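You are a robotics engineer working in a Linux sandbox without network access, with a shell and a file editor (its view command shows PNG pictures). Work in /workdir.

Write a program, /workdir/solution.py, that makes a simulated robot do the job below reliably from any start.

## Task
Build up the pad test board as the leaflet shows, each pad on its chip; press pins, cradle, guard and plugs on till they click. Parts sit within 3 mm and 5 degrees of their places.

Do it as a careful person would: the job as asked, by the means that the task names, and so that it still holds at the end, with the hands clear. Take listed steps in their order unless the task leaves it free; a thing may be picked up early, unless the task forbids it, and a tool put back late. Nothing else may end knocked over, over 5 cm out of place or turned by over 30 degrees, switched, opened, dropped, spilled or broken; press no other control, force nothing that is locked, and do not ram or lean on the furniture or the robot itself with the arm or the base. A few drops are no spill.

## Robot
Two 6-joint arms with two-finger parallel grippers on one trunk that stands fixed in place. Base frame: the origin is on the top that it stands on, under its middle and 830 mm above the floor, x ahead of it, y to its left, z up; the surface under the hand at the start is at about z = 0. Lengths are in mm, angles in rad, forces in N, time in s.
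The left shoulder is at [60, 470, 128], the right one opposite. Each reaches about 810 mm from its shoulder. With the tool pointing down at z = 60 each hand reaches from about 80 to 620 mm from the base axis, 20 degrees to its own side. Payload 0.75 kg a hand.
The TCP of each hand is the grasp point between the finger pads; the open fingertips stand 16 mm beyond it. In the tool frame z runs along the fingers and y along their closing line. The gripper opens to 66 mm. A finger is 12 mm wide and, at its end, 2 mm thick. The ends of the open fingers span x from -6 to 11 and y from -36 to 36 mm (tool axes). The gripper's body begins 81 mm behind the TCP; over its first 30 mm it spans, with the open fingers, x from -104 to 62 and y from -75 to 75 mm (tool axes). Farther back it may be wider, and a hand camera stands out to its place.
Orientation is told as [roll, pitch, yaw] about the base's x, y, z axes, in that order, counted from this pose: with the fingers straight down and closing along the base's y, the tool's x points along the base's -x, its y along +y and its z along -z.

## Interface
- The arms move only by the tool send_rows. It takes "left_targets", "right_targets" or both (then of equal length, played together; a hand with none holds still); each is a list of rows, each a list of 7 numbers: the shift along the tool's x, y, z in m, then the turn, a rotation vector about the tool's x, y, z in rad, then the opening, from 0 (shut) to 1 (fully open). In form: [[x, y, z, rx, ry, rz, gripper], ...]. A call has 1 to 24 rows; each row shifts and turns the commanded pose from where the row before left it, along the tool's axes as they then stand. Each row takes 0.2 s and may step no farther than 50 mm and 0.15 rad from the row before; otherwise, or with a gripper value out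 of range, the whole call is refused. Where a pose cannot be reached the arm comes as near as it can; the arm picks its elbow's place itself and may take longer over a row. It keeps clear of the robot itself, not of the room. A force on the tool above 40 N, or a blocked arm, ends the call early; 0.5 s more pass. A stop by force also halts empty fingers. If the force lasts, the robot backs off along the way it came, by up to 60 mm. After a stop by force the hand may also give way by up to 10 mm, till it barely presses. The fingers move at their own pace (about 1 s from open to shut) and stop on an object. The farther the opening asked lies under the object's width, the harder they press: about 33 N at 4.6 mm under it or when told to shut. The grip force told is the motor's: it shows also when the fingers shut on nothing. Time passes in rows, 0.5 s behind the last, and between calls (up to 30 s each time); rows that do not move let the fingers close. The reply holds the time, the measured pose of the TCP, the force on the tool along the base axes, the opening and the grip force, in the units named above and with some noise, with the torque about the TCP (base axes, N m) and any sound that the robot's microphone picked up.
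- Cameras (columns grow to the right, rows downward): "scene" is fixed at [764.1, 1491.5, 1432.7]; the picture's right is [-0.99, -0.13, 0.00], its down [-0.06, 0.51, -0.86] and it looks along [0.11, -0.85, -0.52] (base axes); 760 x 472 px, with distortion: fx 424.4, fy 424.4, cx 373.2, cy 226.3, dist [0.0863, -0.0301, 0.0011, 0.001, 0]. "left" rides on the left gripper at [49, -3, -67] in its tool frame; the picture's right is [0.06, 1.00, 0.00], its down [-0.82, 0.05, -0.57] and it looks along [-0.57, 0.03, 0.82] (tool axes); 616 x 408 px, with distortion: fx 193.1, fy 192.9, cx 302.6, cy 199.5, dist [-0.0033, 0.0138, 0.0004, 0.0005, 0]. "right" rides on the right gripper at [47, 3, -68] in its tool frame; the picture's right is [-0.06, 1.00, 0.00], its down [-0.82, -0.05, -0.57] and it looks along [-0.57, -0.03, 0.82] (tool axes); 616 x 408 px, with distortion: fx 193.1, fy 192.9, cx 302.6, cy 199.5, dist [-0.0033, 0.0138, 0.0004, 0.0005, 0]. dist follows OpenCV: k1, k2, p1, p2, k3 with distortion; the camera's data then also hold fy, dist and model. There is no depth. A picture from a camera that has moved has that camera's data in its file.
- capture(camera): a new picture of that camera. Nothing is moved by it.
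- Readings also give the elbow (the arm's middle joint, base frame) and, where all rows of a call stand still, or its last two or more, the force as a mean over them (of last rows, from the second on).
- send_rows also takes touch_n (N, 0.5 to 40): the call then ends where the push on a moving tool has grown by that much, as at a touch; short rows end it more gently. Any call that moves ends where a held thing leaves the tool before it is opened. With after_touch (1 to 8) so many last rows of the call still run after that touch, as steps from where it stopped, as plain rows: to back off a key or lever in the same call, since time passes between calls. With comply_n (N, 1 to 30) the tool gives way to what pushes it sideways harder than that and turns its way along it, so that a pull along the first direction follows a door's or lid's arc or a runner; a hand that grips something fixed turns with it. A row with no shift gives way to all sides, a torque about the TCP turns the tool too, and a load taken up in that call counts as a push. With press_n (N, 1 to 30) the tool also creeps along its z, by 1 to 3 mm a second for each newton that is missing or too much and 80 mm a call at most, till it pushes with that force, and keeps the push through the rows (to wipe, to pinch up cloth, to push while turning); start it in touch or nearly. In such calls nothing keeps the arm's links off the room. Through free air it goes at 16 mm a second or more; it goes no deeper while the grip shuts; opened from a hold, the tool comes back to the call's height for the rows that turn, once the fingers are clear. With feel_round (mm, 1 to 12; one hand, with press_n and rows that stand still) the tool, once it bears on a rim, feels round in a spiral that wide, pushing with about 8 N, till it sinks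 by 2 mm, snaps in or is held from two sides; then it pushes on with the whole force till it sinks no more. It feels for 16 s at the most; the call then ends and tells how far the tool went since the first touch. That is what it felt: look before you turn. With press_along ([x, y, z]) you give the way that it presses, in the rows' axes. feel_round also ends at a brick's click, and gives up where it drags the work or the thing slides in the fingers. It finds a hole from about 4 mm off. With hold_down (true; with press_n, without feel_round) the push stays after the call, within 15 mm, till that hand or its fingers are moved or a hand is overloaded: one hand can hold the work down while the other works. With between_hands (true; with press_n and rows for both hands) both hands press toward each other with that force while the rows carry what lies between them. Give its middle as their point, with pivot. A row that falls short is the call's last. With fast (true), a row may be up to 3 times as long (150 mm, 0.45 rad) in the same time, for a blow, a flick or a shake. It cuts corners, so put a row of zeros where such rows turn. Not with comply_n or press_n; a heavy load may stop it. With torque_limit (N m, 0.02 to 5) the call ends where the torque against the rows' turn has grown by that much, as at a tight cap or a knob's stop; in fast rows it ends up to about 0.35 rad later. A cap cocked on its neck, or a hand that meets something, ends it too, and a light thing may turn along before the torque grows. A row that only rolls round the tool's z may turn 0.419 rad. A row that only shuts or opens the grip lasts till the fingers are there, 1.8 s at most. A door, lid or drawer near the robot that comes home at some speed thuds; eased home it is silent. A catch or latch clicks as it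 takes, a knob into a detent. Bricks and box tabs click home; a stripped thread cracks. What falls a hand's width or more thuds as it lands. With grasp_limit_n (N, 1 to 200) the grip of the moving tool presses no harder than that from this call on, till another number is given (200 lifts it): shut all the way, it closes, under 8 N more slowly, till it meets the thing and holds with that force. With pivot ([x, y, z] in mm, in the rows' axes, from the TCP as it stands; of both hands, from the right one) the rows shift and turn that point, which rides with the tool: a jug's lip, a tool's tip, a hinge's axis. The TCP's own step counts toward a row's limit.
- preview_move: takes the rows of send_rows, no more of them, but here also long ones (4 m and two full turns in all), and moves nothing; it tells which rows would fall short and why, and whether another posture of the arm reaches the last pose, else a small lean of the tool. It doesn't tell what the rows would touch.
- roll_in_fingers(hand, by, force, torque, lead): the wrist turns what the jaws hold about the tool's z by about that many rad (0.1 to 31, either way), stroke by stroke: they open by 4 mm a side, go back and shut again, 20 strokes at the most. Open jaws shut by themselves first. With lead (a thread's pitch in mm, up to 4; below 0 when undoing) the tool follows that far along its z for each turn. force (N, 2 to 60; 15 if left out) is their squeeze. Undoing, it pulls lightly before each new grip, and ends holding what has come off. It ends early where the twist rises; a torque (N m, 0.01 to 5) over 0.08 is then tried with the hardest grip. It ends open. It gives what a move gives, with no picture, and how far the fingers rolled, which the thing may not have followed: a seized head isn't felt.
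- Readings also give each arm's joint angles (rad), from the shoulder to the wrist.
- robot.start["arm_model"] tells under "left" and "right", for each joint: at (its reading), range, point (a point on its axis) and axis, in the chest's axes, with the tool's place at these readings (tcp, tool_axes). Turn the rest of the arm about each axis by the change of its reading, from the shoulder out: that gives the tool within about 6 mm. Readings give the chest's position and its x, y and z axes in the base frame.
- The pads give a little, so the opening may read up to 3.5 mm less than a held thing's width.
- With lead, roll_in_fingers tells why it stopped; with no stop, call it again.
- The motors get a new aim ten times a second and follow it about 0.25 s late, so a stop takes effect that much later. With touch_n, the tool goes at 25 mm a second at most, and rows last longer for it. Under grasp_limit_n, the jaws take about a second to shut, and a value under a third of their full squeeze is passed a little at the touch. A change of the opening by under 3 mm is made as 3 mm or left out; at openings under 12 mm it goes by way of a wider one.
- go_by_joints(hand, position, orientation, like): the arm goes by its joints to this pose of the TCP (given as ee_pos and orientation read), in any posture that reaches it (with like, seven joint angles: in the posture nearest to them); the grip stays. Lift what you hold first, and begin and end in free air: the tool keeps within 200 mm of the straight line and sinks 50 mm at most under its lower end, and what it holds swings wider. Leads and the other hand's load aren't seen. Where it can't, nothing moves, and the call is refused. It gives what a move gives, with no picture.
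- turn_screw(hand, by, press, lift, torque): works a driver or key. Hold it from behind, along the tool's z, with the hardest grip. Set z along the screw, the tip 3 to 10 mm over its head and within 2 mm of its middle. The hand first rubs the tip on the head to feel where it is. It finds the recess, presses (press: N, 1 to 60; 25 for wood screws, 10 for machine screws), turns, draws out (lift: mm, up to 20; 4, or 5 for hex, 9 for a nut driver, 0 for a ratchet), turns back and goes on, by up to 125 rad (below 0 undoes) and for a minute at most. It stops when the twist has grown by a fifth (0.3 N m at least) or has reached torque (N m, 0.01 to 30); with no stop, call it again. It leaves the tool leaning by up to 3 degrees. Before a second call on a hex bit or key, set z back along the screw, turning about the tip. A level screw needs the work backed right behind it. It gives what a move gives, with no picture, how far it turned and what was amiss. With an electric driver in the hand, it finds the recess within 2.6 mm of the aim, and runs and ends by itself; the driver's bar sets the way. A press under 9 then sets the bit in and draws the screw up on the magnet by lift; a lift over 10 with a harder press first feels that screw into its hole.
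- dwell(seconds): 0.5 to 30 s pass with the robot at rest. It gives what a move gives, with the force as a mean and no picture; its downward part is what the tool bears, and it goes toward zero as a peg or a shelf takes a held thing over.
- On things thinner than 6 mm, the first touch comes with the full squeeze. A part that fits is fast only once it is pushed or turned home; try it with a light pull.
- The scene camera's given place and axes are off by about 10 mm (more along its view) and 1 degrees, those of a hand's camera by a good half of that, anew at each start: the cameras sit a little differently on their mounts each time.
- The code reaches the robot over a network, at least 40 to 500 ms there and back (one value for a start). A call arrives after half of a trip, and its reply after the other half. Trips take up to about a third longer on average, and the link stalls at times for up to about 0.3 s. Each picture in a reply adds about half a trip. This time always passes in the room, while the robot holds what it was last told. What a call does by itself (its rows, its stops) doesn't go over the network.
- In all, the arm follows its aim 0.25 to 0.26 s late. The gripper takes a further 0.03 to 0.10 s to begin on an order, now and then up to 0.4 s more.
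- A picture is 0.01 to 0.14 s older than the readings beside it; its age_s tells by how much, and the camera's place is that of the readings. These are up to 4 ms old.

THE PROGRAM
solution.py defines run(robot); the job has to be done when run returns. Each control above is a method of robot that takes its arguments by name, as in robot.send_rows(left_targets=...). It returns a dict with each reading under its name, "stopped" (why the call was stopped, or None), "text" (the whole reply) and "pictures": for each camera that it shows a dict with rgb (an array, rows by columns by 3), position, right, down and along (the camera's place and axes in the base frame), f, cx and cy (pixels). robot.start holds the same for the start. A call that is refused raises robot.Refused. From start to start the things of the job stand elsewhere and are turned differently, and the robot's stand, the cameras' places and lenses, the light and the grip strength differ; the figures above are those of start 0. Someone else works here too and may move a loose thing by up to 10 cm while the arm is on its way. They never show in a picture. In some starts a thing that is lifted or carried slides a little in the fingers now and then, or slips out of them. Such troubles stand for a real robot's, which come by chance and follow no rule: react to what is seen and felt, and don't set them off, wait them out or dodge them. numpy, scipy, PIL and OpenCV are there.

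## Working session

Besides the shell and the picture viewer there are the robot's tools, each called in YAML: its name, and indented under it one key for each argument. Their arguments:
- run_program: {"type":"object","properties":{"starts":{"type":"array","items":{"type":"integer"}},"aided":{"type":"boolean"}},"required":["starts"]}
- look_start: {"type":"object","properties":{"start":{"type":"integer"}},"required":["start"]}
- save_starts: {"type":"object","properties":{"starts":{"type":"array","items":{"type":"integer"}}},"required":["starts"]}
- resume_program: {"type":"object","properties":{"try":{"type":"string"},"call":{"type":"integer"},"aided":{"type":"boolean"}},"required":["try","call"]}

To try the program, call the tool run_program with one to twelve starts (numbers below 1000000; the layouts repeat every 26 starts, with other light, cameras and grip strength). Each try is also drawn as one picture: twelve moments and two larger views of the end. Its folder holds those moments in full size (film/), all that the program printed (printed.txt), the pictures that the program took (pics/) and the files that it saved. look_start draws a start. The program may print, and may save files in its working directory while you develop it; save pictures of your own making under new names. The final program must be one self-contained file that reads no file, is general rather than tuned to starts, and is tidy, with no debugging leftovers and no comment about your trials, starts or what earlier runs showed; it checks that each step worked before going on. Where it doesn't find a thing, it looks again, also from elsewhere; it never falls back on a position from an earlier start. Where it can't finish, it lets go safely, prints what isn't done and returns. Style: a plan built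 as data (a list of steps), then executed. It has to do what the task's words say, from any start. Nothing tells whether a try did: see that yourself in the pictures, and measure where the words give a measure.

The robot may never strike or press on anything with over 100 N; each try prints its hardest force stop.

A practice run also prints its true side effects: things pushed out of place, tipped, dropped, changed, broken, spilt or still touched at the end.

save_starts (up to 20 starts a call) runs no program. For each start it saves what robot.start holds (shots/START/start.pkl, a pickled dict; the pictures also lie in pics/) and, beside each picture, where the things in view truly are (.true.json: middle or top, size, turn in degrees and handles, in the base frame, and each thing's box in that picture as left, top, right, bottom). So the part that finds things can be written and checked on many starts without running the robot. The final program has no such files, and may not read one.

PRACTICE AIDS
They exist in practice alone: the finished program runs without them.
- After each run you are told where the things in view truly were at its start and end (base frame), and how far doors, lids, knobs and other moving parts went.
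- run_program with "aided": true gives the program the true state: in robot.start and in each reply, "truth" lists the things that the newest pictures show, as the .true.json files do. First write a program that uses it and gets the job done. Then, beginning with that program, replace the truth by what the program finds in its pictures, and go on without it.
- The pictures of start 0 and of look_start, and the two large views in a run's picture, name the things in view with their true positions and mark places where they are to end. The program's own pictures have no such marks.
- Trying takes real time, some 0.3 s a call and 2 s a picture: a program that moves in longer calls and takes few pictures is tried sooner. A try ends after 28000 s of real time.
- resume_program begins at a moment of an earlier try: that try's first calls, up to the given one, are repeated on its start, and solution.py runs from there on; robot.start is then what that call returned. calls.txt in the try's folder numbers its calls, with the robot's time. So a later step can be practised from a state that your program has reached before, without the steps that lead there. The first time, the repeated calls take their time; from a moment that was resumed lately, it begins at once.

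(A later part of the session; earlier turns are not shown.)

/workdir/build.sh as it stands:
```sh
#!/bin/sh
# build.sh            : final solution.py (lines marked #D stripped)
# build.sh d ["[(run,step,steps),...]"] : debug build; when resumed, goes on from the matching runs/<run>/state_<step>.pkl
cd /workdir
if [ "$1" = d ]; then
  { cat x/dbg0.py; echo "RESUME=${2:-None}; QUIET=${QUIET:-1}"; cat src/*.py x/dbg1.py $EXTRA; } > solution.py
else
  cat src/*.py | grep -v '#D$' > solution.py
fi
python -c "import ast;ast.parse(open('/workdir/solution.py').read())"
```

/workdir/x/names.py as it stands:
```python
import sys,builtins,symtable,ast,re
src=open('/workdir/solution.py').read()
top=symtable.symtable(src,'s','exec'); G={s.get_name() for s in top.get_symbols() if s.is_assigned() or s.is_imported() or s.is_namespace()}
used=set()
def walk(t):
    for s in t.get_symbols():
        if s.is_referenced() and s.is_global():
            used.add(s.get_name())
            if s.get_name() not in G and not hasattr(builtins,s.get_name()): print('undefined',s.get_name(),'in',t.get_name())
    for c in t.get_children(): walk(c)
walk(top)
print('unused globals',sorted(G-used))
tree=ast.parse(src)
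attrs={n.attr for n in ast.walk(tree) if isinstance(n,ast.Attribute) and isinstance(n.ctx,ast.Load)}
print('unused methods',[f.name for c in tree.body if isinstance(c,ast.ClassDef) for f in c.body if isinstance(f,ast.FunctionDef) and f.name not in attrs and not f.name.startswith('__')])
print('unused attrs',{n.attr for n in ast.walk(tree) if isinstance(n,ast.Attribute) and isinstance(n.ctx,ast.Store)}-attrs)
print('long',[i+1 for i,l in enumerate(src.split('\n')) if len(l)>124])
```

```bash
cd /workdir && grep -h -A0 " aside " runs/05[3-9]*/printed.txt | awk '{print $3,$4,$5}' | sort | uniq -c; awk '/^== \[9\]/{p=1} /^== \[11\]/{p=0} p' runs/059_start2621/printed.txt | grep -v "held\|taken\|over" | cut -c1-150;  awk '/^== \[15\]/{p=1} /^== \[18\]/{p=0} p' runs/059_start2621/printed.txt | grep -v "held\|taken\|over" | cut -c1-150
```

```text
     17   
      1 105 0.01 -32.47
      1 115 0.00 -32.48
      1 125 0.00 -32.48
      1 125 0.00 19.90
      1 125 0.00 20.56
      1 125 0.00 20.70
      8 125 0.00 25
      6 125 0.00 25.00
      1 135 0.00 -32.47
      1 145 0.00 -32.47
== [9] press the third pin in call 800 t=1587
  #802 move pin Move right 0.63 True
  #812 approach pin [0.12 0.07 0.03 0.03]
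  #818 approach pin [0.05 0.02 0.01 0.01]
  #818   refit 0.11 [2.87 0.33 -1.6]
press the third pin in: the pin isn't where it was
  #823 move pin Move right 7.99 True
  #832 approach pin [0.8 0.23 0.11 0.03]
  #832 then Move 7.91 True
  #837 at 13.56 [7.46 -0.5 -11] 37.31 20 [-1.9 -8.6 7.9]
press the third pin in: the fingers catch on something beside the pin
  #842 move pin Push right 6.06 False
  #851 approach pin [0.76 0.27 0.14 0]
  #851 then Push 6.06 False
  #858 at -0.25 [0.71 0.33 0.29] 14.77 0 [-2.3 -6.1 2.7]
  #864 nudged [0.81 1.73 1.87] [5.1 11 -3.8]
  #867 move pin Move right 3.37 True
  #877 approach pin [0.83 0.22 0.02]
  #877 then Move 3.34 True
  #884 at 0.26 [0.57 0.17 -0.05] 22.53 25 [-0.2 1.2 7]
  #885 shut 12.60
  #896 board 0.64 314 [-0.46 -0 -0.15 -0.53 -0.4 -0.31]
  #917 in [0 0] 4.63 [0.16 -0.31 4.63]
  #924 TEXT right heard: snap
  #924 pushed -0.17 1 [12 8.5 11] [0.5 -0.9 -0.17]
  #934 board 0.78 201 [0.08 0.64 -0.53 0.44 0.06 -0.02]
  #934 mounted 0.58 0.85 226 [-1.06 -2.38 -0.5 -3.66 2.2 0]
  #934 ok 296s cpu 172s
== [10] press the fourth pin in call 934 t=1929
  #1042 pin [0.66 0.35 0.18 0.14 0.12]
  #1044 move pin Move right 8.53 False
  #1052 approach pin [0.63 0.34]
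  #1052 then Move 8.44 False
  #1060 at 0.78 [0.43 0.1 -0.66] 27.11 22.63 [0.3 1.4 -4.4]
  #1061 shut 8.70
  #1072 move pin Move right 0.76 True
  #1081 approach pin [0.72 0.32]
  #1081 then Move 0.75 True
  #1089 at -0.65 [-0.52 0.11 0.41] 37.63 25 [1.2 3.6 7]
  #1090 shut 12.30
  #1099 board 0.70 1080 [0.31 -0.49 0.6 0.01 0.36 0.24]
  #1115 in [0 0] 4.58 [0.25 0.33 4.58]
  #1121 TEXT right heard: snap
  #1121 pushed 0.03 1 [4 14 13] [0.23 0.52 0.03]
  #1131 board 0.82 1052 [-0.47 0.19 0.31 0.03 -0 0.16]
  #1131 mounted 0.77 0.85 248 [0.14 1.13 -0.12 1.02 0.06 -0]
  #1131 ok 180s cpu 21s
== [15] press the red plug in call 1378 t=2685
  #1480 red plug [0.67 0.12 0]
  #1481 move red plug Move left 3.66 False
  #1488 approach red plug [0.78 0]
  #1488 then Move 4.97 False
  #1494 at -0.11 [-0.32 0.22 0.15] 6.50 24.60 [7.9 -7.2 5.6]
  #1495 shut 11.50
  #1507 move red plug Move right 1.13 True
  #1515 approach red plug [0.54 0.11 0.07]
  #1515 then Move 1.13 True
  #1531 at 1.16 [0.92 0.22 -0.74] 40.10 24.60 [2.7 12 1.2]
  #1532 shut 11.50
  #1541 board 0.70 1208 [-0.11 0.6 0.73 -0.09 -0.17 0.27]
  #1558 in [0 0] 0.80 [0.43 0.44 0.8]
  #1564 TEXT right heard: snap
  #1564 pushed -0.19 1 [1 0.6 23] [0.15 -0.05 -0.19]
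  #1574 board 0.70 1734 [-0.11 0.35 -0.04 0.47 0.13 0.09]
  #1574 mounted 0.61 0.38 262 [-1.19 0.56 -0.91 1.41 2.97 -0.02]
  #1574 ok 164s cpu 20s
== [16] press the white plug in call 1574 t=3043
  #1678 white plug [0.6 0.43 0.42 0.33 0.32]
  #1686  closer [627 210 15] 0.71
  #1688 move white plug Move left 4.15 False
  #1696 approach white plug [0.77 0 0]
  #1696 then Move 4.10 False
  #1712 at 1.01 [1.26 0.63 -0.34] 35.63 24.60 [5.5 -0.4 0.6]
  #1713 shut 11.80
  #1726 move white plug Move right 0.90 True
  #1734 approach white plug [0.7 0 0]
  #1734 then Move 0.92 True
  #1741 at 0.42 [0.17 -0.3 -0.39] 36.39 24.60 [-2.9 -8.3 4.7]
  #1742 shut 11.20
  #1751 board 0.71 1198 [0.17 0.06 -0.08 -0.42 -0.11 -0.05]
  #1763 in [0 0] 0.74 [0.61 -0.37 0.74]
  #1768 TEXT right heard: snap
  #1768 pushed -0.25 1 [2.1 -0.8 21] [0.47 -0.38 -0.25]
  #1778 board 0.69 1652 [0.24 0.56 0.04 0.87 0.01 -0]
  #1778 mounted 0.65 0.64 266 [-0.98 0.48 0.03 0.12 0.8 0]
  #1778 ok 193s cpu 34s
== [17] press the orange plug in call 1778 t=3453
  #1780 move orange plug Move left 11.60 False
  #1789 approach orange plug [0.6 0.29 0.19 0.1]
  #1789 then Move 11.50 False
  #1795 at 12.82 [-1.06 -1.38 -13] 9.10 23.50 [10 -8.5 3.4]
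press the orange plug in: the fingers catch on something beside the orange plug
  #1800 move orange plug Push left 6.05 False
  #1808 approach orange plug [0.68 0.15 0.12 0.1]
  #1808 then Push 6.02 False
  #1817 at -0.51 [0.33 0.66 0.52] 11.34 0 [-1.9 2.1 0.7]
  #1831 nudged [-0.92 1.77 0.73] [-11 11 3.2]
  #1833 move orange plug Move left 3.72 False
  #1841 approach orange plug [0.6 0.29 0.05 0]
  #1841 move orange plug Move left 5.58 False
  #1848 approach orange plug [0.5 0.28 0 0]
  #1854 approach orange plug [0.52 0.07 0.05]
  #1854   refit 0.47 [-0.89 0.51 0.28]
  #1855 then Move 3.70 False
  #1862 at 9.38 [-4.26 0.14 -8.45] 19.41 24.60 [1.3 0 3]
press the orange plug in: the fingers catch on something beside the orange plug
  #1929 again board [0.63 0.62 0.4 0.43 0.34] 3411 [0.1 -0.76 0 0 0 -0.16]
  #1929 again heat sink tray [0.81 0.81 0.43 0.28 0.39 0.38] 754 [0.14 -0.1 -0 0 0 -0.1]
  #1929 again fan tray [0.37 0.88 0.41 0.43 0.43] 726 [0.96 -35 -0 0 0 7.45]
  #2031 orange plug [0.73 0.05]
  #2032 move orange plug Move left 3.87 False
  #2040 approach orange plug [0.57 0.15 0.07 0.06]
  #2040 then Move 5.99 False
  #2049 at -0.59 [-0.07 -0.09 0.59] 6.51 24.60 [-12 9.1 -3.1]
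  #2050 shut 11.50
  #2061 move orange plug Move right 0.90 True
  #2069 approach orange plug [0.68 0.07]
  #2069 then Move 0.91 True
  #2079 at 0.76 [-0.05 0.25 -1.05] 41.21 24.60 [-2 -12 6.6]
  #2080 shut 11.20
  #2089 board 0.68 833 [-0.08 0.93 0.5 0.03 -0 -0.01]
  #2113 in [0 0] 1.15 [0.36 0 1.15]
  #2119 TEXT right heard: snap
  #2119 pushed 0.14 1 [4 0 22] [0.08 -0.18 0.14]
  #2129 board 0.74 1380 [-0.34 -0.52 0.05 0.33 0.09 -0.38]
  #2129 mounted 0.65 0.38 259 [0.1 0.08 -1.24 0.76 2.35 -0]
  #2129 ok 356s cpu 70s
  #2130 ok 1s cpu 0s
```

```bash
cd /workdir && ./build.sh d && python x/names.py; wc -l src/*.py solution.py
```

```text
unused globals ['LEAFLET_EDGE', 'sys']
unused methods ['persistent_id', 'persistent_load']
unused attrs {'__getstate__', '__setstate__', 'last', 'prior'}
long [7, 14, 18, 683, 685, 868, 1587, 1615, 1631, 2289, 2290, 2315, 2381, 2600, 2722, 2726, 2728, 2752, 2759, 2760]
    97 src/a_geom.py
    77 src/b_kin.py
   115 src/c_shape.py
   165 src/d_shot.py
   101 src/e_parts.py
   129 src/e_qkinds.py
   180 src/f_arm.py
    98 src/g_calib.py
   197 src/h_bench.py
   141 src/i_plan.py
    80 src/i_rods.py
   234 src/j_scene.py
   222 src/k_grasp.py
    66 src/l_moves.py
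   183 src/m_survey.py
   125 src/n_stock.py
   400 src/o_mount.py
    78 src/z_plan.py
  2773 solution.py
  5461 total
```

```bash
cd /workdir && (time KEEP=1 python smoke.py 050_start20 3 7 16) 2>&1 | tail -30
```

```text
  #0 in [0 0] 0 [0.04 0.04 1.46]
  #0 board 0.80 1306 [-0.01 0.02 0 0.09 -0.05 0.02]
  #0 mounted 0.52 0.38 226 [-0.01 1.08 0.01 0 -0 0.37]
setback 3 the blue pad doesn't sit right
  #0 move pin Move right 0.60 True
  #0 approach pin [0.65 0.22 0.2 0.08]
  #0 then Move 0.59 True
  #0 at 0.16 [0.09 0.07 -0.13] 32.89 25 [0 0 0]
  #0 shut 12.40
  #0 held 0.08 0.28 188 [-8.07 0 -0.57 -0 4.39 0] [-2.16 0.17 -19 -0.05 1.57 0]
  #0 held 0.09 0.19 376 [-8.03 -0.01 -0.37 -0.08 5.58 0] [-7.31 0.04 -15 0.04 -1.89 -0]
  #0 board 0.80 1257 [0.01 -0 -0 -0 0.01 -0.01]
  #0 over [-0.05 -0.13 0.6]
  #0 over [-0.04 -0.11 0.24]
  #0 in [0 0] -0.79 [-0.02 0.03 -0.79]
  #0 pushed -6.28 0 [0 0 0] [-0.05 -0.09 -6.28]
  #0 pushed -6.28 0 [0 0 0] [-0.05 -0.09 -6.28]
  #0 pushed -6.28 0 [0 0 0] [-0.05 -0.09 -6.28]
  #0 board 0.80 1266 [-0 0.01 -0.02 0.02 -0.02 0.01]
  #0 mounted 0.31 0.85 292 [-0.37 0.12 1.98 1.84 0.43 -0]
setback 7 the pin doesn't sit right
  #0 move white plug Push left 8.62 False
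  #0 approach white plug [0.31 0.16 0.03 0]
  #0 approach white plug [0.33 0.3 0 0]
  #0   refit 0.54 [2.39 2.62 -0.22]
setback 16 the white plug isn't where it was

real	0m25.867s
user	0m42.835s
sys	0m0.429s
```

save_starts:
  starts: [2635,2602,2637,2612,2613,2614,2615,2617,2619,2620,2623,2625,2722,2748]

```text
shots/2635: start.pkl, pics/000_scene.true.json, pics/000_right.true.json, pics/000_left.true.json
shots/2602: start.pkl, pics/000_scene.true.json, pics/000_right.true.json, pics/000_left.true.json
shots/2637: start.pkl, pics/000_scene.true.json, pics/000_right.true.json, pics/000_left.true.json
shots/2612: start.pkl, pics/000_scene.true.json, pics/000_right.true.json, pics/000_left.true.json
shots/2613: start.pkl, pics/000_scene.true.json, pics/000_right.true.json, pics/000_left.true.json
shots/2614: start.pkl, pics/000_scene.true.json, pics/000_right.true.json, pics/000_left.true.json
shots/2615: start.pkl, pics/000_scene.true.json, pics/000_right.true.json, pics/000_left.true.json
shots/2617: start.pkl, pics/000_scene.true.json, pics/000_right.true.json, pics/000_left.true.json
shots/2619: start.pkl, pics/000_scene.true.json, pics/000_right.true.json, pics/000_left.true.json
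shots/2620: start.pkl, pics/000_scene.true.json, pics/000_right.true.json, pics/000_left.true.json
shots/2623: start.pkl, pics/000_scene.true.json, pics/000_right.true.json, pics/000_left.true.json
shots/2625: start.pkl, pics/000_scene.true.json, pics/000_right.true.json, pics/000_left.true.json
start 2722: the simulator could not run this start; take another
shots/2748: start.pkl, pics/000_scene.true.json, pics/000_right.true.json, pics/000_left.true.json
```

```bash
cd /workdir && cat src/m_survey.py
```

```text
# ---------------------------------------------------------------- getting the bearings

def overlook(scene):
    """Pictures of the whole bench from both hands, whose cameras are placed on the way."""
    for arm in scene.arms:
        arm.follow(np.linspace(arm.q, at_height(arm.link, arm.q, max(320, arm.tool[2, 3])), 6)[1:], 0)
    for arm in scene.arms:
        sweep(arm, lookout(arm, *LOOKOUTS[0]))
    shots = []
    for arm in scene.arms:
        placed = False
        for place in LOOKOUTS:
            sweep(arm, lookout(arm, *place))
            shots.append(arm.look())
            if not placed:
                arm.grip(20)
                placed = find_lens(arm, [shots[-1], arm.look()])
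                arm.grip(OPEN)
        sweep(arm, lookout(arm, *LOOKOUTS[0]))
        if not placed:
            raise Setback(f"the {arm.name} camera doesn't show the fingers")
    for shot in shots:
        shot.refresh()
    return shots


def get_bearings(scene):
    """Find the board, the trays and the leaflet, and learn how each arm differs from its readings."""
    scene.overview += overlook(scene)
    scene.find_board(scene.overview)
    if not scene.board:
        raise Setback("the board isn't to be seen")
    scene.calibrate(scene.overview, (8,))
    scene.find_furniture(scene.overview)
    for arm in scene.arms:
        for distance in np.linspace(340, 230, 8):
            scene.overview += look_at(scene, arm, scene.board.centre, distance, [scene.board], anyhow=True)
        park(scene, arm)
    scene.find_board(scene.overview)
    scene.calibrate(scene.overview, (8, 3))
    scene.find_furniture(scene.overview)
    for kind in (SINK_TRAY, FAN_TRAY, LEAFLET):
        if not scene.of(kind):
            raise Setback(f"the {kind.name} isn't to be seen")


# ---------------------------------------------------------------- the leaflet

LEAFLET_EDGE = shift(0, 57, 264) @ turn("x", -30.3 * DEG) @ shift(z=-12) @ pose(DOWNWARD)
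LEAFLET_HOLDS = [LEAFLET_EDGE @ turn("y", tilt * DEG) @ turn("z", flip) for tilt in (0, 20, -20) for flip in (0, np.pi)]
# How high the leaflet is carried, and how far its middle keeps from the turret's axis: as it stands and when lifted.
LEAFLET_LIFT, STANDING_OFF, LIFTED_OFF = 55, 218, 234


def find_leaflet(scene, arm):
    """Look at the leaflet from above and note where it stands; False if it isn't near where it was."""
    leaflet, = scene.of(LEAFLET)
    shots = []
    for x in (-170, 170, 0):
        shots += look_at(scene, arm, apply(leaflet.pose, (x, 20, 200)), 260, [leaflet])
    scene.screen(shots, leaflet)
    fit = best_fit(shots, LEAFLET, [leaflet.pose], spread((25, 25, 0.01), (0.01, 0.01, 6)), scene.rng, 8, 40, 0.5)
    note("leaflet", fit.score, fit.count, to_twist(inverse(leaflet.pose) @ fit.pose) / spread(1, 1))  #D
    found = fit.score > 0.25 and paper_share(shots, fit.pose) > 0.6
    if found:
        leaflet.pose = flat(*fit.pose[:2, 3], 0, heading(fit.pose))
    return found


def off_turret(arm, where, distance):
    """The leaflet's pose, moved forward till the arm's turret is at least that far behind its middle."""
    return where @ shift(y=min(apply(inverse(where), arm.link.stand[:3, 3])[1] - distance, 0))


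def leaflet_way(scene, arm, goal):
    """The least gap, and the leaflet's poses, on its best way round the arm's turret to above goal."""
    leaflet, = scene.of(LEAFLET)
    axis = shift(*arm.link.stand[:2, 3])
    start, end = (shift(z=LEAFLET_LIFT) @ off_turret(arm, where, LIFTED_OFF) for where in (leaflet.pose, goal))
    swing = np.diff([np.arctan2(*(where[:2, 3] - axis[:2, 3])[::-1]) for where in (start, end)])[0]
    ways = []
    for inward in (0, 15, 30, 45, -15):
        drawn = off_turret(arm, shift(*inward * unit(axis[:2, 3] - start[:2, 3])) @ start, LIFTED_OFF)
        round_ = [axis @ turn("z", angle) @ inverse(axis) @ drawn
                  for angle in np.linspace(0, swing, int(abs(swing) / 0.05) + 2)]
        way = np.vstack([[start], between(start, drawn, 12), round_, between(round_[-1], end, 12)])
        skin = LEAFLET.skin @ np.swapaxes(way[:, :3, :3], 1, 2) + way[:, None, :3, 3]
        ways.append((min(gaps(thing.kind.solids, thing.pose, skin, np.zeros(skin.shape[1]))[3:-2].min(initial=25)
                         for thing in scene.of(POST, SIGN)), way))
    return max(ways, key=lambda pair: pair[0])


def leaflet_hold(arm, poses):
    """The hold that keeps the joints off their ends and the wrist off the turret's axis through these poses."""
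    def strain(hold):
        q = arm.link.solve(np.vstack([poses @ hold, poses @ hold @ shift(z=-70)]))[0]
        wrist = norm(arm.link.chain(q)[1][:, :2] - arm.link.stand[:2, 3], axis=1).min()
        return max(arm.told.extent(q).max(), 1.15 - wrist / 150, 0.75)

    return min(LEAFLET_HOLDS, key=strain)


def stand_leaflet(arm, hold, spot):
    """Lower the held leaflet onto a spot, or a little farther forward where something is in the way."""
    for _ in range(3):
        if arm.line(shift(z=26) @ off_turret(arm, spot, LIFTED_OFF) @ hold, 4):
            break
        spot = off_turret(arm, spot, LIFTED_OFF) @ shift(y=-12)
    arm.line(shift(z=12) @ spot @ hold, 4)
    arm.lower(spot @ hold, FINGERTIP, 8, -3, stride=3)
    arm.relax()


def carry_leaflet(scene, arm, goal):
    """Take the leaflet by its top edge and stand it at goal."""
    leaflet, = scene.of(LEAFLET)
    goal = off_turret(arm, goal, STANDING_OFF)
    make_way(scene, arm)
    for _ in range(5):
        if not find_leaflet(scene, arm):
            scene.things.remove(leaflet)
            shots = [look_from(arm, place) for place in OUTER_LOOKOUTS + LOOKOUTS[:6]]
            scene.pick_out(shots, PlanView(shots, (-500, -1000), (700, 1000), 5, scene), LEAFLET, 14)
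            leaflet, = scene.of(LEAFLET) or [leaflet]
            scene.things = [thing for thing in scene.things if thing is not leaflet] + [leaflet]
            continue
        miss = to_twist(inverse(goal) @ leaflet.pose)
        if norm(miss[:3]) < 22 and norm(miss[3:]) < 8 * DEG:
            return park(scene, arm)
        gap, way = leaflet_way(scene, arm, goal)
        hold = leaflet_hold(arm, np.vstack([[leaflet.pose], way, [goal]]))
        note("way", gap, apply(inverse(leaflet.pose), arm.link.stand[:3, 3]), arm.link.solve(leaflet.pose @ hold)[0])  #D
        arm.grip(OPEN)
        go(scene, arm, arm.link.solve(leaflet.pose @ hold @ shift(z=-70))[0])
        if arm.line(leaflet.pose @ hold, 6):
            arm.settle(leaflet.pose @ hold, FINGERTIP, across=2, tries=3)
            arm.grip(0)
            note("gripped", arm.opening, arm.force)  #D
            carried = (arm.opening > 1 and arm.line(shift(z=25 - LEAFLET_LIFT) @ way[0] @ hold, 5)
                       and arm.line(way[0] @ hold, 5) and arm.follow(arm.link.solve(way @ hold)[0]))
            reached = arm.tool @ inverse(hold)
            leaflet.pose = goal if carried else flat(*reached[:2, 3], 0, heading(reached))
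            if arm.opening > 1:
                stand_leaflet(arm, hold, leaflet.pose)
            note("set", arm.opening, arm.force, arm.tool[:3, 3] - (goal @ hold)[:3, 3])  #D
            arm.grip(OPEN)
        arm.line(arm.tool @ shift(z=-70), 15)
    raise Setback("the leaflet doesn't stand where it should")


def look_from(arm, place):
    arm.follow(np.linspace(arm.q, at_height(arm.link, arm.q, max(310, arm.tool[2, 3])), 6)[1:], 0)
    sweep(arm, lookout(arm, *place))
    return arm.look()


def set_leaflet_aside(scene):
    """If the leaflet stands between an arm and the parts, stand it on the bare top beside that arm."""
    leaflet, = scene.of(LEAFLET)
    home = leaflet.pose if scene.leaflet_home is None else scene.leaflet_home
    arm = scene.nearest_arm(home[:3, 3])
    axis = shift(*arm.link.stand[:2, 3])
    if norm(home[:2, 3] - axis[:2, 3]) > 400:
        return
    make_way(scene, arm)
    shots = [look_from(arm, place) for place in OUTER_LOOKOUTS]
    plan = PlanView(shots, axis[:2, 3] - 750, axis[:2, 3] + 750, 5, scene)
    scene.note_signs(plan)
    for swing in (125, 135, 115, 145, 105):
        goal = axis @ turn("z", -arm.link.side * swing * DEG) @ inverse(axis) @ off_turret(arm, home, LIFTED_OFF)
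        note("aside", swing, plan.clutter(LEAFLET, goal), leaflet_way(scene, arm, goal)[0])  #D
        if plan.clutter(LEAFLET, goal) < 0.015 and leaflet_way(scene, arm, goal)[0] > 0:
            scene.leaflet_home = home
            return carry_leaflet(scene, arm, goal)
    park(scene, arm)


def put_leaflet_back(scene):
    if scene.leaflet_home is not None:
        carry_leaflet(scene, scene.nearest_arm(scene.leaflet_home[:3, 3]), scene.leaflet_home)
        scene.leaflet_home = None
```

```bash
cd /workdir && cat src/f_arm.py src/l_moves.py src/z_plan.py; grep -n "def clutter" -A14 src/i_plan.py
```

```text
# ---------------------------------------------------------------- arm control

OPEN = 66.0
STIFFNESS = np.array([160, 220, 250, 55, 115, 15]) * 1000
# How far a small step of each joint may miss (rad) when it goes on the way it went, and when it turns back.
SCATTER_ON = np.array([0.3, 0.7, 0.5, 1.2, 0.9, 1.5]) / 1000
SCATTER_BACK = np.array([0.6, 4.0, 1.5, 2.0, 1.5, 2.5]) / 1000


class Setback(Exception):
    """Something went wrong; its text tells what."""


def play(q):
    """How far each joint's aim has to lead it before its friction lets it move."""
    lean = max(np.sin(q[1]), -0.4)
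    return np.array([2.5, 16.5 + 12 * lean, 5 - 2 * lean, 2, 2.8, 3]) / 1000


def sag(q):
    """Where each joint's aim lies from the joint when it just bears the arm's weight."""
    return np.array([0, -15 - 23 * max(np.sin(q[1]), -0.4), -9, 0, 0, 0]) / 1000


class Arm:
    """One arm: what it reads, what its motors aim at, and how both differ from the truth."""

    def __init__(self, robot, name):
        self.robot, self.name = robot, name
        self.told = Linkage(robot.start["arm_model"][name], robot.start["chest position"])
        self.link, self.width, self.load, self.clicks = copy.copy(self.told), OPEN, None, 0
        self.mount = inverse(self.read(robot.start)) @ camera_pose(robot.start["pictures"][name])
        self.lens, self.aim, self.strain = self.mount, self.q + sag(self.q), np.zeros(6)
        self.failures = []

    def read(self, reply):
        orientation = Rotation.from_euler("xyz", reply[self.name + "_orientation"]).as_matrix()
        tool = pose(orientation @ DOWNWARD, reply[self.name + "_ee_pos"])
        self.q = self.told.solve(tool)[0]
        self.opening = reply[self.name + "_opening"]
        self.force = np.array(reply[self.name + "_ft_force"])
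        self.reply = reply
        self.clicks += "snap" in reply["text"] or "click" in reply["text"]
        heard(self, reply)  #D
        return tool

    @property
    def tool(self):
        return self.link.forward(self.q)

    @property
    def lead(self):
        """How far each joint's aim lies ahead of it, against friction or against what the tool touches."""
        return self.aim - self.q - sag(self.q)

    @property
    def has_load(self):
        return self.opening > max(self.load.girth - 4, 1)

    @property
    def astray(self):
        """Whether the arm has got into another posture than the one that the tool's pose is taken to mean."""
        return np.abs(np.array(self.reply[self.name + "_joint angles"])[JOINTS] - self.q).max() > 0.3

    def unwind(self, q):
        """Go by the joints to a posture, from any other."""
        tool = self.told.forward(q)
        orientation = Rotation.from_matrix(tool[:3, :3] @ DOWNWARD).as_euler("xyz")
        self.read(self.robot.go_by_joints(hand=self.name, position=tool[:3, 3].tolist(), orientation=orientation.tolist(),
                                          like=np.insert(q, 2, 0).tolist()))
        self.aim = self.q + sag(self.q)

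    def send(self, aims, rest=1, **options):
        """Take the motors' aim through these joint angles, then rest; False if it was cut short."""
        steps = []
        for aim in aims:
            for count in itertools.count(1):
                poses = self.told.forward(np.linspace(self.aim, aim, count + 1))
                moves = np.array([to_twist(inverse(a) @ b) for a, b in zip(poses, poses[1:])])
                if norm(moves[:, :3], axis=1).max() < 48 and norm(moves[:, 3:], axis=1).max() < 0.145:
                    break
            steps.extend(moves)
            self.aim = aim
        rows = [[*(step[:3] / 1000).tolist(), *step[3:].tolist(), float(self.width / OPEN)]
                for step in steps + [np.zeros(6)] * rest]
        for first in range(0, len(rows), 24):
            self.read(self.robot.send_rows(**{self.name + "_targets": rows[first:first + 24]}, **options))
            if self.reply["stopped"] or "out of reach" in self.reply["text"]:
                self.aim = self.q + (0 if self.reply["stopped"] else sag(self.q))
                return False
        return True

    def follow(self, path, rest=1, **options):
        """Go through joint angles, leading each joint by its play."""
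        path, lead, aims = np.vstack([self.q, path]), self.lead, []
        for before, after in zip(path, path[1:]):
            lead = np.where(np.abs(after - before) > 3e-4, np.sign(after - before) * play(after), 0.6 * lead)
            aims.append(after + sag(after) + lead)
        if not self.send(aims, rest, **options):
            return False
        if np.abs(path[-1] - path[0]).max() > 0.1:
            self.aim = self.q + sag(self.q) + 0.7 * lead
        return True

    def line(self, target, pace=25.0):
        """Move the tool straight to a pose, by pace mm a row."""
        return self.follow(self.link.solve(between(self.tool, target, pace))[0])

    def error(self, target, point):
        """How far a point of the tool lies from its place at the target pose."""
        return apply(self.tool, point) - apply(target, point)

    def creep(self, target, point, span, leeway=0, push=None):
        """One small step that is likeliest to bring a point of the tool, and what lies span mm beside it, to its
        place at the target pose, give or take leeway mm. Joints that would only add scatter stay.

        With push, the point also leans down with that force; without, it is taken to move freely."""
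        levers, axes = self.link.levers(self.q, apply(self.tool, point))
        tolerance = spread(np.array((0.15, 0.15, 0.3)) + leeway, (0.6, 0.6, 0.15 / span / DEG))
        matrix = np.hstack([levers, axes]).T / tolerance[:, None]
        error = np.r_[-self.error(target, point), to_twist(target @ inverse(self.tool))[3:]] / tolerance
        used = np.array(list(itertools.product((0, 1), repeat=6)))
        steps = np.linalg.pinv(matrix * used[:, None]) @ error
        scatter = used * np.where(steps * self.lead > 0, SCATTER_ON, SCATTER_BACK) * norm(matrix, axis=0)
        step = steps[(np.square(steps @ matrix.T - error) + np.square(scatter)).sum(1).argmin()]
        if np.abs(step).max() > 0.4 or self.told.extent(self.q + step).max() > 1:
            raise Setback(f"the {self.name} arm can't reach there")
        moving, limit = np.abs(step) > 3e-4, play(self.q)
        lead = np.where(moving, np.sign(step) * limit, 0.6 * np.clip(self.lead - self.strain, -limit, limit))
        self.strain = -(push or 0) * levers[:, 2] / STIFFNESS
        if not self.send([self.q + 0.9 * step + sag(self.q) + lead + self.strain]):
            return False
        if push is None:
            self.aim = self.aim + 0.5 * moving * (lead - self.lead)
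        return True

    def settle(self, target, point, span=8, across=0.3, tries=9):
        """Glide down to a pose in ever shorter steps, till a point of the tool is within across mm of its place."""
        for _ in range(tries):
            error, rotation = self.error(target, point), to_twist(target @ inverse(self.tool))[3:]
            trace(self, "settle", error, rotation / DEG, 1000 * self.lead, self.force)  #D
            if abs(error[2]) < max(across, 0.8) and np.hypot(norm(error[:2]), span * rotation[2]) < across:
                return True
            height = max(error[2] / 2 - 1, 0)
            if self.force[2] > 15 or not self.creep(shift(z=height) @ target, point, span, 0.2 * height):
                break
        return False

    def lower(self, target, point, force, until, span=8, stride=2.0):
        """Go straight down till a point of the tool is until mm above its place at the target pose, till something
        clicks, or till it leans with that force on what holds it up; gives the height that is left."""
        clicks, push, height = self.clicks, max(self.force[2] - 12, 0), self.error(target, point)[2]
        for _ in range(40):
            if height < until + 0.3 or self.clicks > clicks or self.force[2] > force or push > force + 6:
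                break
            before, down = height, min(stride, height - until + 0.5)
            moved = self.creep(shift(z=height - down) @ target, point, span, push=push)
            height = self.error(target, point)[2]
            trace(self, "lower", self.error(target, point), to_twist(target @ inverse(self.tool))[3:] / DEG, push, self.force)  #D
            push = max(push + 3.5 * np.clip(1 - 1.5 * (before - height) / down, -1, 1), 0)
            if not moved:
                break
        return height

    def relax(self):
        """Stop leaning on what lies under the tool."""
        if self.force[2] > 8:
            upward = np.sign(self.link.levers(self.q, self.tool[:3, 3])[0][:, 2]) * (0, 1, 1, 0, 1, 0)
            self.send(np.linspace(self.aim, self.q + sag(self.q) + 0.3 * upward * play(self.q), 3)[1:])
        self.strain = np.zeros(6)

    def grip(self, width, **options):
        self.width = np.clip(width, 0, OPEN)
        return self.send([], **options)

    def look(self):
        self.read(self.robot.dwell(seconds=0.5))
        return Shot(self.robot.capture(camera=self.name)["pictures"][self.name], self)


# ---------------------------------------------------------------- moving and looking

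# Where a hand overlooks the bench: azimuth toward the middle, distance from the shoulder, height, lean and roll.
LOOKOUTS = [(-5, 300, 320, 5, 20), (40, 270, 330, 0, -30), (90, 250, 330, 0, -20), (72, 440, 310, 5, 30),
            (58, 500, 310, 20, -10), (40, 440, 310, 5, -40), (35, 570, 310, 35, 0), (18, 480, 310, 15, 40),
            (10, 570, 310, 35, -10), (-5, 450, 310, 10, -30)]
OUTER_LOOKOUTS = [(-5, 450, 310, 10, -30), (-40, 430, 320, 10, 0), (-65, 330, 340, 0, 30), (-95, 330, 340, 0, 0)]


def lookout(arm, azimuth, distance, height, lean, roll):
    side = arm.link.side
    above = shift(*arm.told.stand[:2, 3]) @ turn("z", side * azimuth * DEG) @ shift(distance, 0, height)
    return arm.link.solve(above @ turn("y", -lean * DEG) @ turn("z", side * roll * DEG) @ pose(DOWNWARD))[0]


def sweep(arm, q):
    """Swing to a posture at its height, above everything on the bench."""
    way = np.linspace(arm.q, q, int(np.abs(q - arm.q).max() / 0.1) + 3)[1:]
    if not arm.follow(at_height(arm.link, way, arm.link.forward(q)[2, 3])):
        raise Setback(f"the {arm.name} arm met something")


def go(scene, arm, q, but=()):
    """Take an arm, with what it holds, to a posture along a free way."""
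    way = scene.route(arm, q, but)
    if way is None:
        raise Setback(f"the {arm.name} arm has no free way")
    if not arm.follow(way):
        raise Setback(f"the {arm.name} arm was stopped: {arm.reply['stopped']}")


def park(scene, arm):
    home = lookout(arm, *LOOKOUTS[0])
    if np.abs(arm.q - home).max() > 0.15:
        go(scene, arm, home)


def make_way(scene, arm):
    park(scene, scene.other(arm))


def open_hand(arm):
    if arm.width != OPEN and not arm.load:
        arm.grip(OPEN)


def look_at(scene, arm, point, distance, but=(), anyhow=False):
    """A picture of a point, from that distance or as near to it as may be."""
    open_hand(arm)
    for q in scene.views(arm, point, distance, scene.rng, but, anyhow)[:8]:
        if scene.route(arm, q) is not None:
            go(scene, arm, q)
            return [arm.look()]
    return []


def look_aside(scene, arm, by=45):
    """A picture from beside the place where the arm is."""
    for step in ((0, by, 0), (0, -by, 0), (by, 0, -10), (-by, 0, -10), (0, by, -30), (0, -by, -30)):
        q, reach = arm.link.solve(arm.tool @ shift(*step))
        if within_reach(q, reach) and np.abs(q - arm.q).max() < 0.6 and scene.room(arm, q, arm.opening).min() > 8:
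            arm.follow([q])
            return [arm.look()]
    return []


# ---------------------------------------------------------------- the plan

# A part's seat is in the board's frame; entry is how far above it the part meets its guides, clicks whether it
# has to be pressed home, host the part that it has to be lined up with.
Part = namedtuple("Part", "kind seat entry clicks host", defaults=[0, False, None])
Step = namedtuple("Step", "what action details", defaults=[()])


def mounting(what, *part):
    return Step(what, mount, [Part(*part)])


PLAN = [
    Step("find the board, the trays and the leaflet", get_bearings),
    Step("make room for the arms", set_leaflet_aside),
    Step("find the parts", take_stock),
    mounting("lay the blue pad on its chip", BLUE_PAD, (-36, 12, 25.6)),
    mounting("lay the pink pad on its chip", PINK_PAD, (0, 12, 27.6)),
    mounting("lay the yellow pad on its chip", YELLOW_PAD, (36, 12, 23.6)),
    mounting("set the heat sink on the pads", SINK, (0, 12, 31.6), 12.4),
    mounting("press the first pin in", PIN, (-66, -6, 22.6), 15, True),
    mounting("press the second pin in", PIN, (66, 30, 22.6), 15, True),
    mounting("press the third pin in", PIN, (66, -6, 22.6), 15, True),
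    mounting("press the fourth pin in", PIN, (-66, 30, 22.6), 15, True),
    mounting("press the cradle on", CRADLE, (0, 12, 49.6), 12, True),
    mounting("lay the first fan in", FAN, (-22, 12, 64.6), 8, False, CRADLE),
    mounting("lay the second fan in", FAN, (22, 12, 64.6), 8, False, CRADLE),
    mounting("press the guard on", GUARD, (0, 12, 72.6), 12, True, CRADLE),
    mounting("press the red plug in", RED_PLUG, (-40, -39, 21.7), 10, True),
    mounting("press the white plug in", WHITE_PLUG, (0, -39, 21.7), 10, True),
    mounting("press the orange plug in", ORANGE_PLUG, (40, -39, 21.7), 10, True),
]
TIDYING = [
    Step("put the leaflet back", put_leaflet_back),
    Step("take the hands away", lambda scene: [park(scene, arm) for arm in scene.arms]),
]
ATTEMPTS = 10


def recover(scene):
    """After a setback: ease off, rise a little, look for what has been moved and lay down what a hand holds."""
    for arm in scene.arms:
        if arm.astray:
            arm.unwind(at_height(arm.link, lookout(arm, *LOOKOUTS[0]), 400))
        arm.relax()
        if arm.tool[2, 3] < 130:
            arm.follow(at_height(arm.link, np.tile(arm.q, (4, 1)), arm.tool[2, 3] + np.linspace(8, 32, 4)))
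    if scene.unsure:
        find_furniture_again(scene)
    for arm in scene.arms:
        if arm.load:
            check_load(scene, arm)
            put_by(scene, arm)


def carry_out(scene, step):
    """Try a step until it has worked; False if it never did."""
    for attempt in range(ATTEMPTS):
        try:
            if attempt:
                recover(scene)
            step.action(scene, *step.details)
            return True
        except Exception as trouble:
            print(f"{step.what}: {trouble}")
            isinstance(trouble, Setback) or print(traceback.format_exc())  #D
    return False


def run(robot):
    scene = Scene([Arm(robot, name) for name in ("left", "right")])
    undone = list(PLAN)
    while undone and carry_out(scene, undone[0]):
        undone.pop(0)
    undone += [step for step in [Step("lay down what is held", recover)] + TIDYING if not carry_out(scene, step)]
    print("not done: " + "; ".join(step.what for step in undone) if undone else "The board is built up.")
94:    def clutter(self, kind, where):
95-        """The share of sharp edges on the ground that a thing at this pose would cover; glare has none."""
96-        edges = norm(self.layer(0)[1], axis=2)
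97-        sharp = cv2.morphologyEx(edges, cv2.MORPH_TOPHAT, np.ones((5, 5))) > 0.35
98-        under = self.footprint(kind.solids, where, 0 * edges, self.low) > 0
99-        return np.mean(sharp[under]) if under.any() else 1.0
100-
101-    def disc(self, radius):
102-        return cv2.getStructuringElement(cv2.MORPH_ELLIPSE, (int(2 * radius / self.step) | 1,) * 2)
103-
104-    def suggest(self, kind, taken, count, apart, lever=0, rests=()):
105-        """The best scores and poses for a kind that differ by more than apart mm, at lever mm from the middle."""
106-        found = [each for rest in rests or kind.rests for each in self.search(kind, rest, taken)]
107-        return distinct(found, kind.middle + lever * np.vstack([np.eye(3), -np.eye(3)]), apart, count)
108-
```

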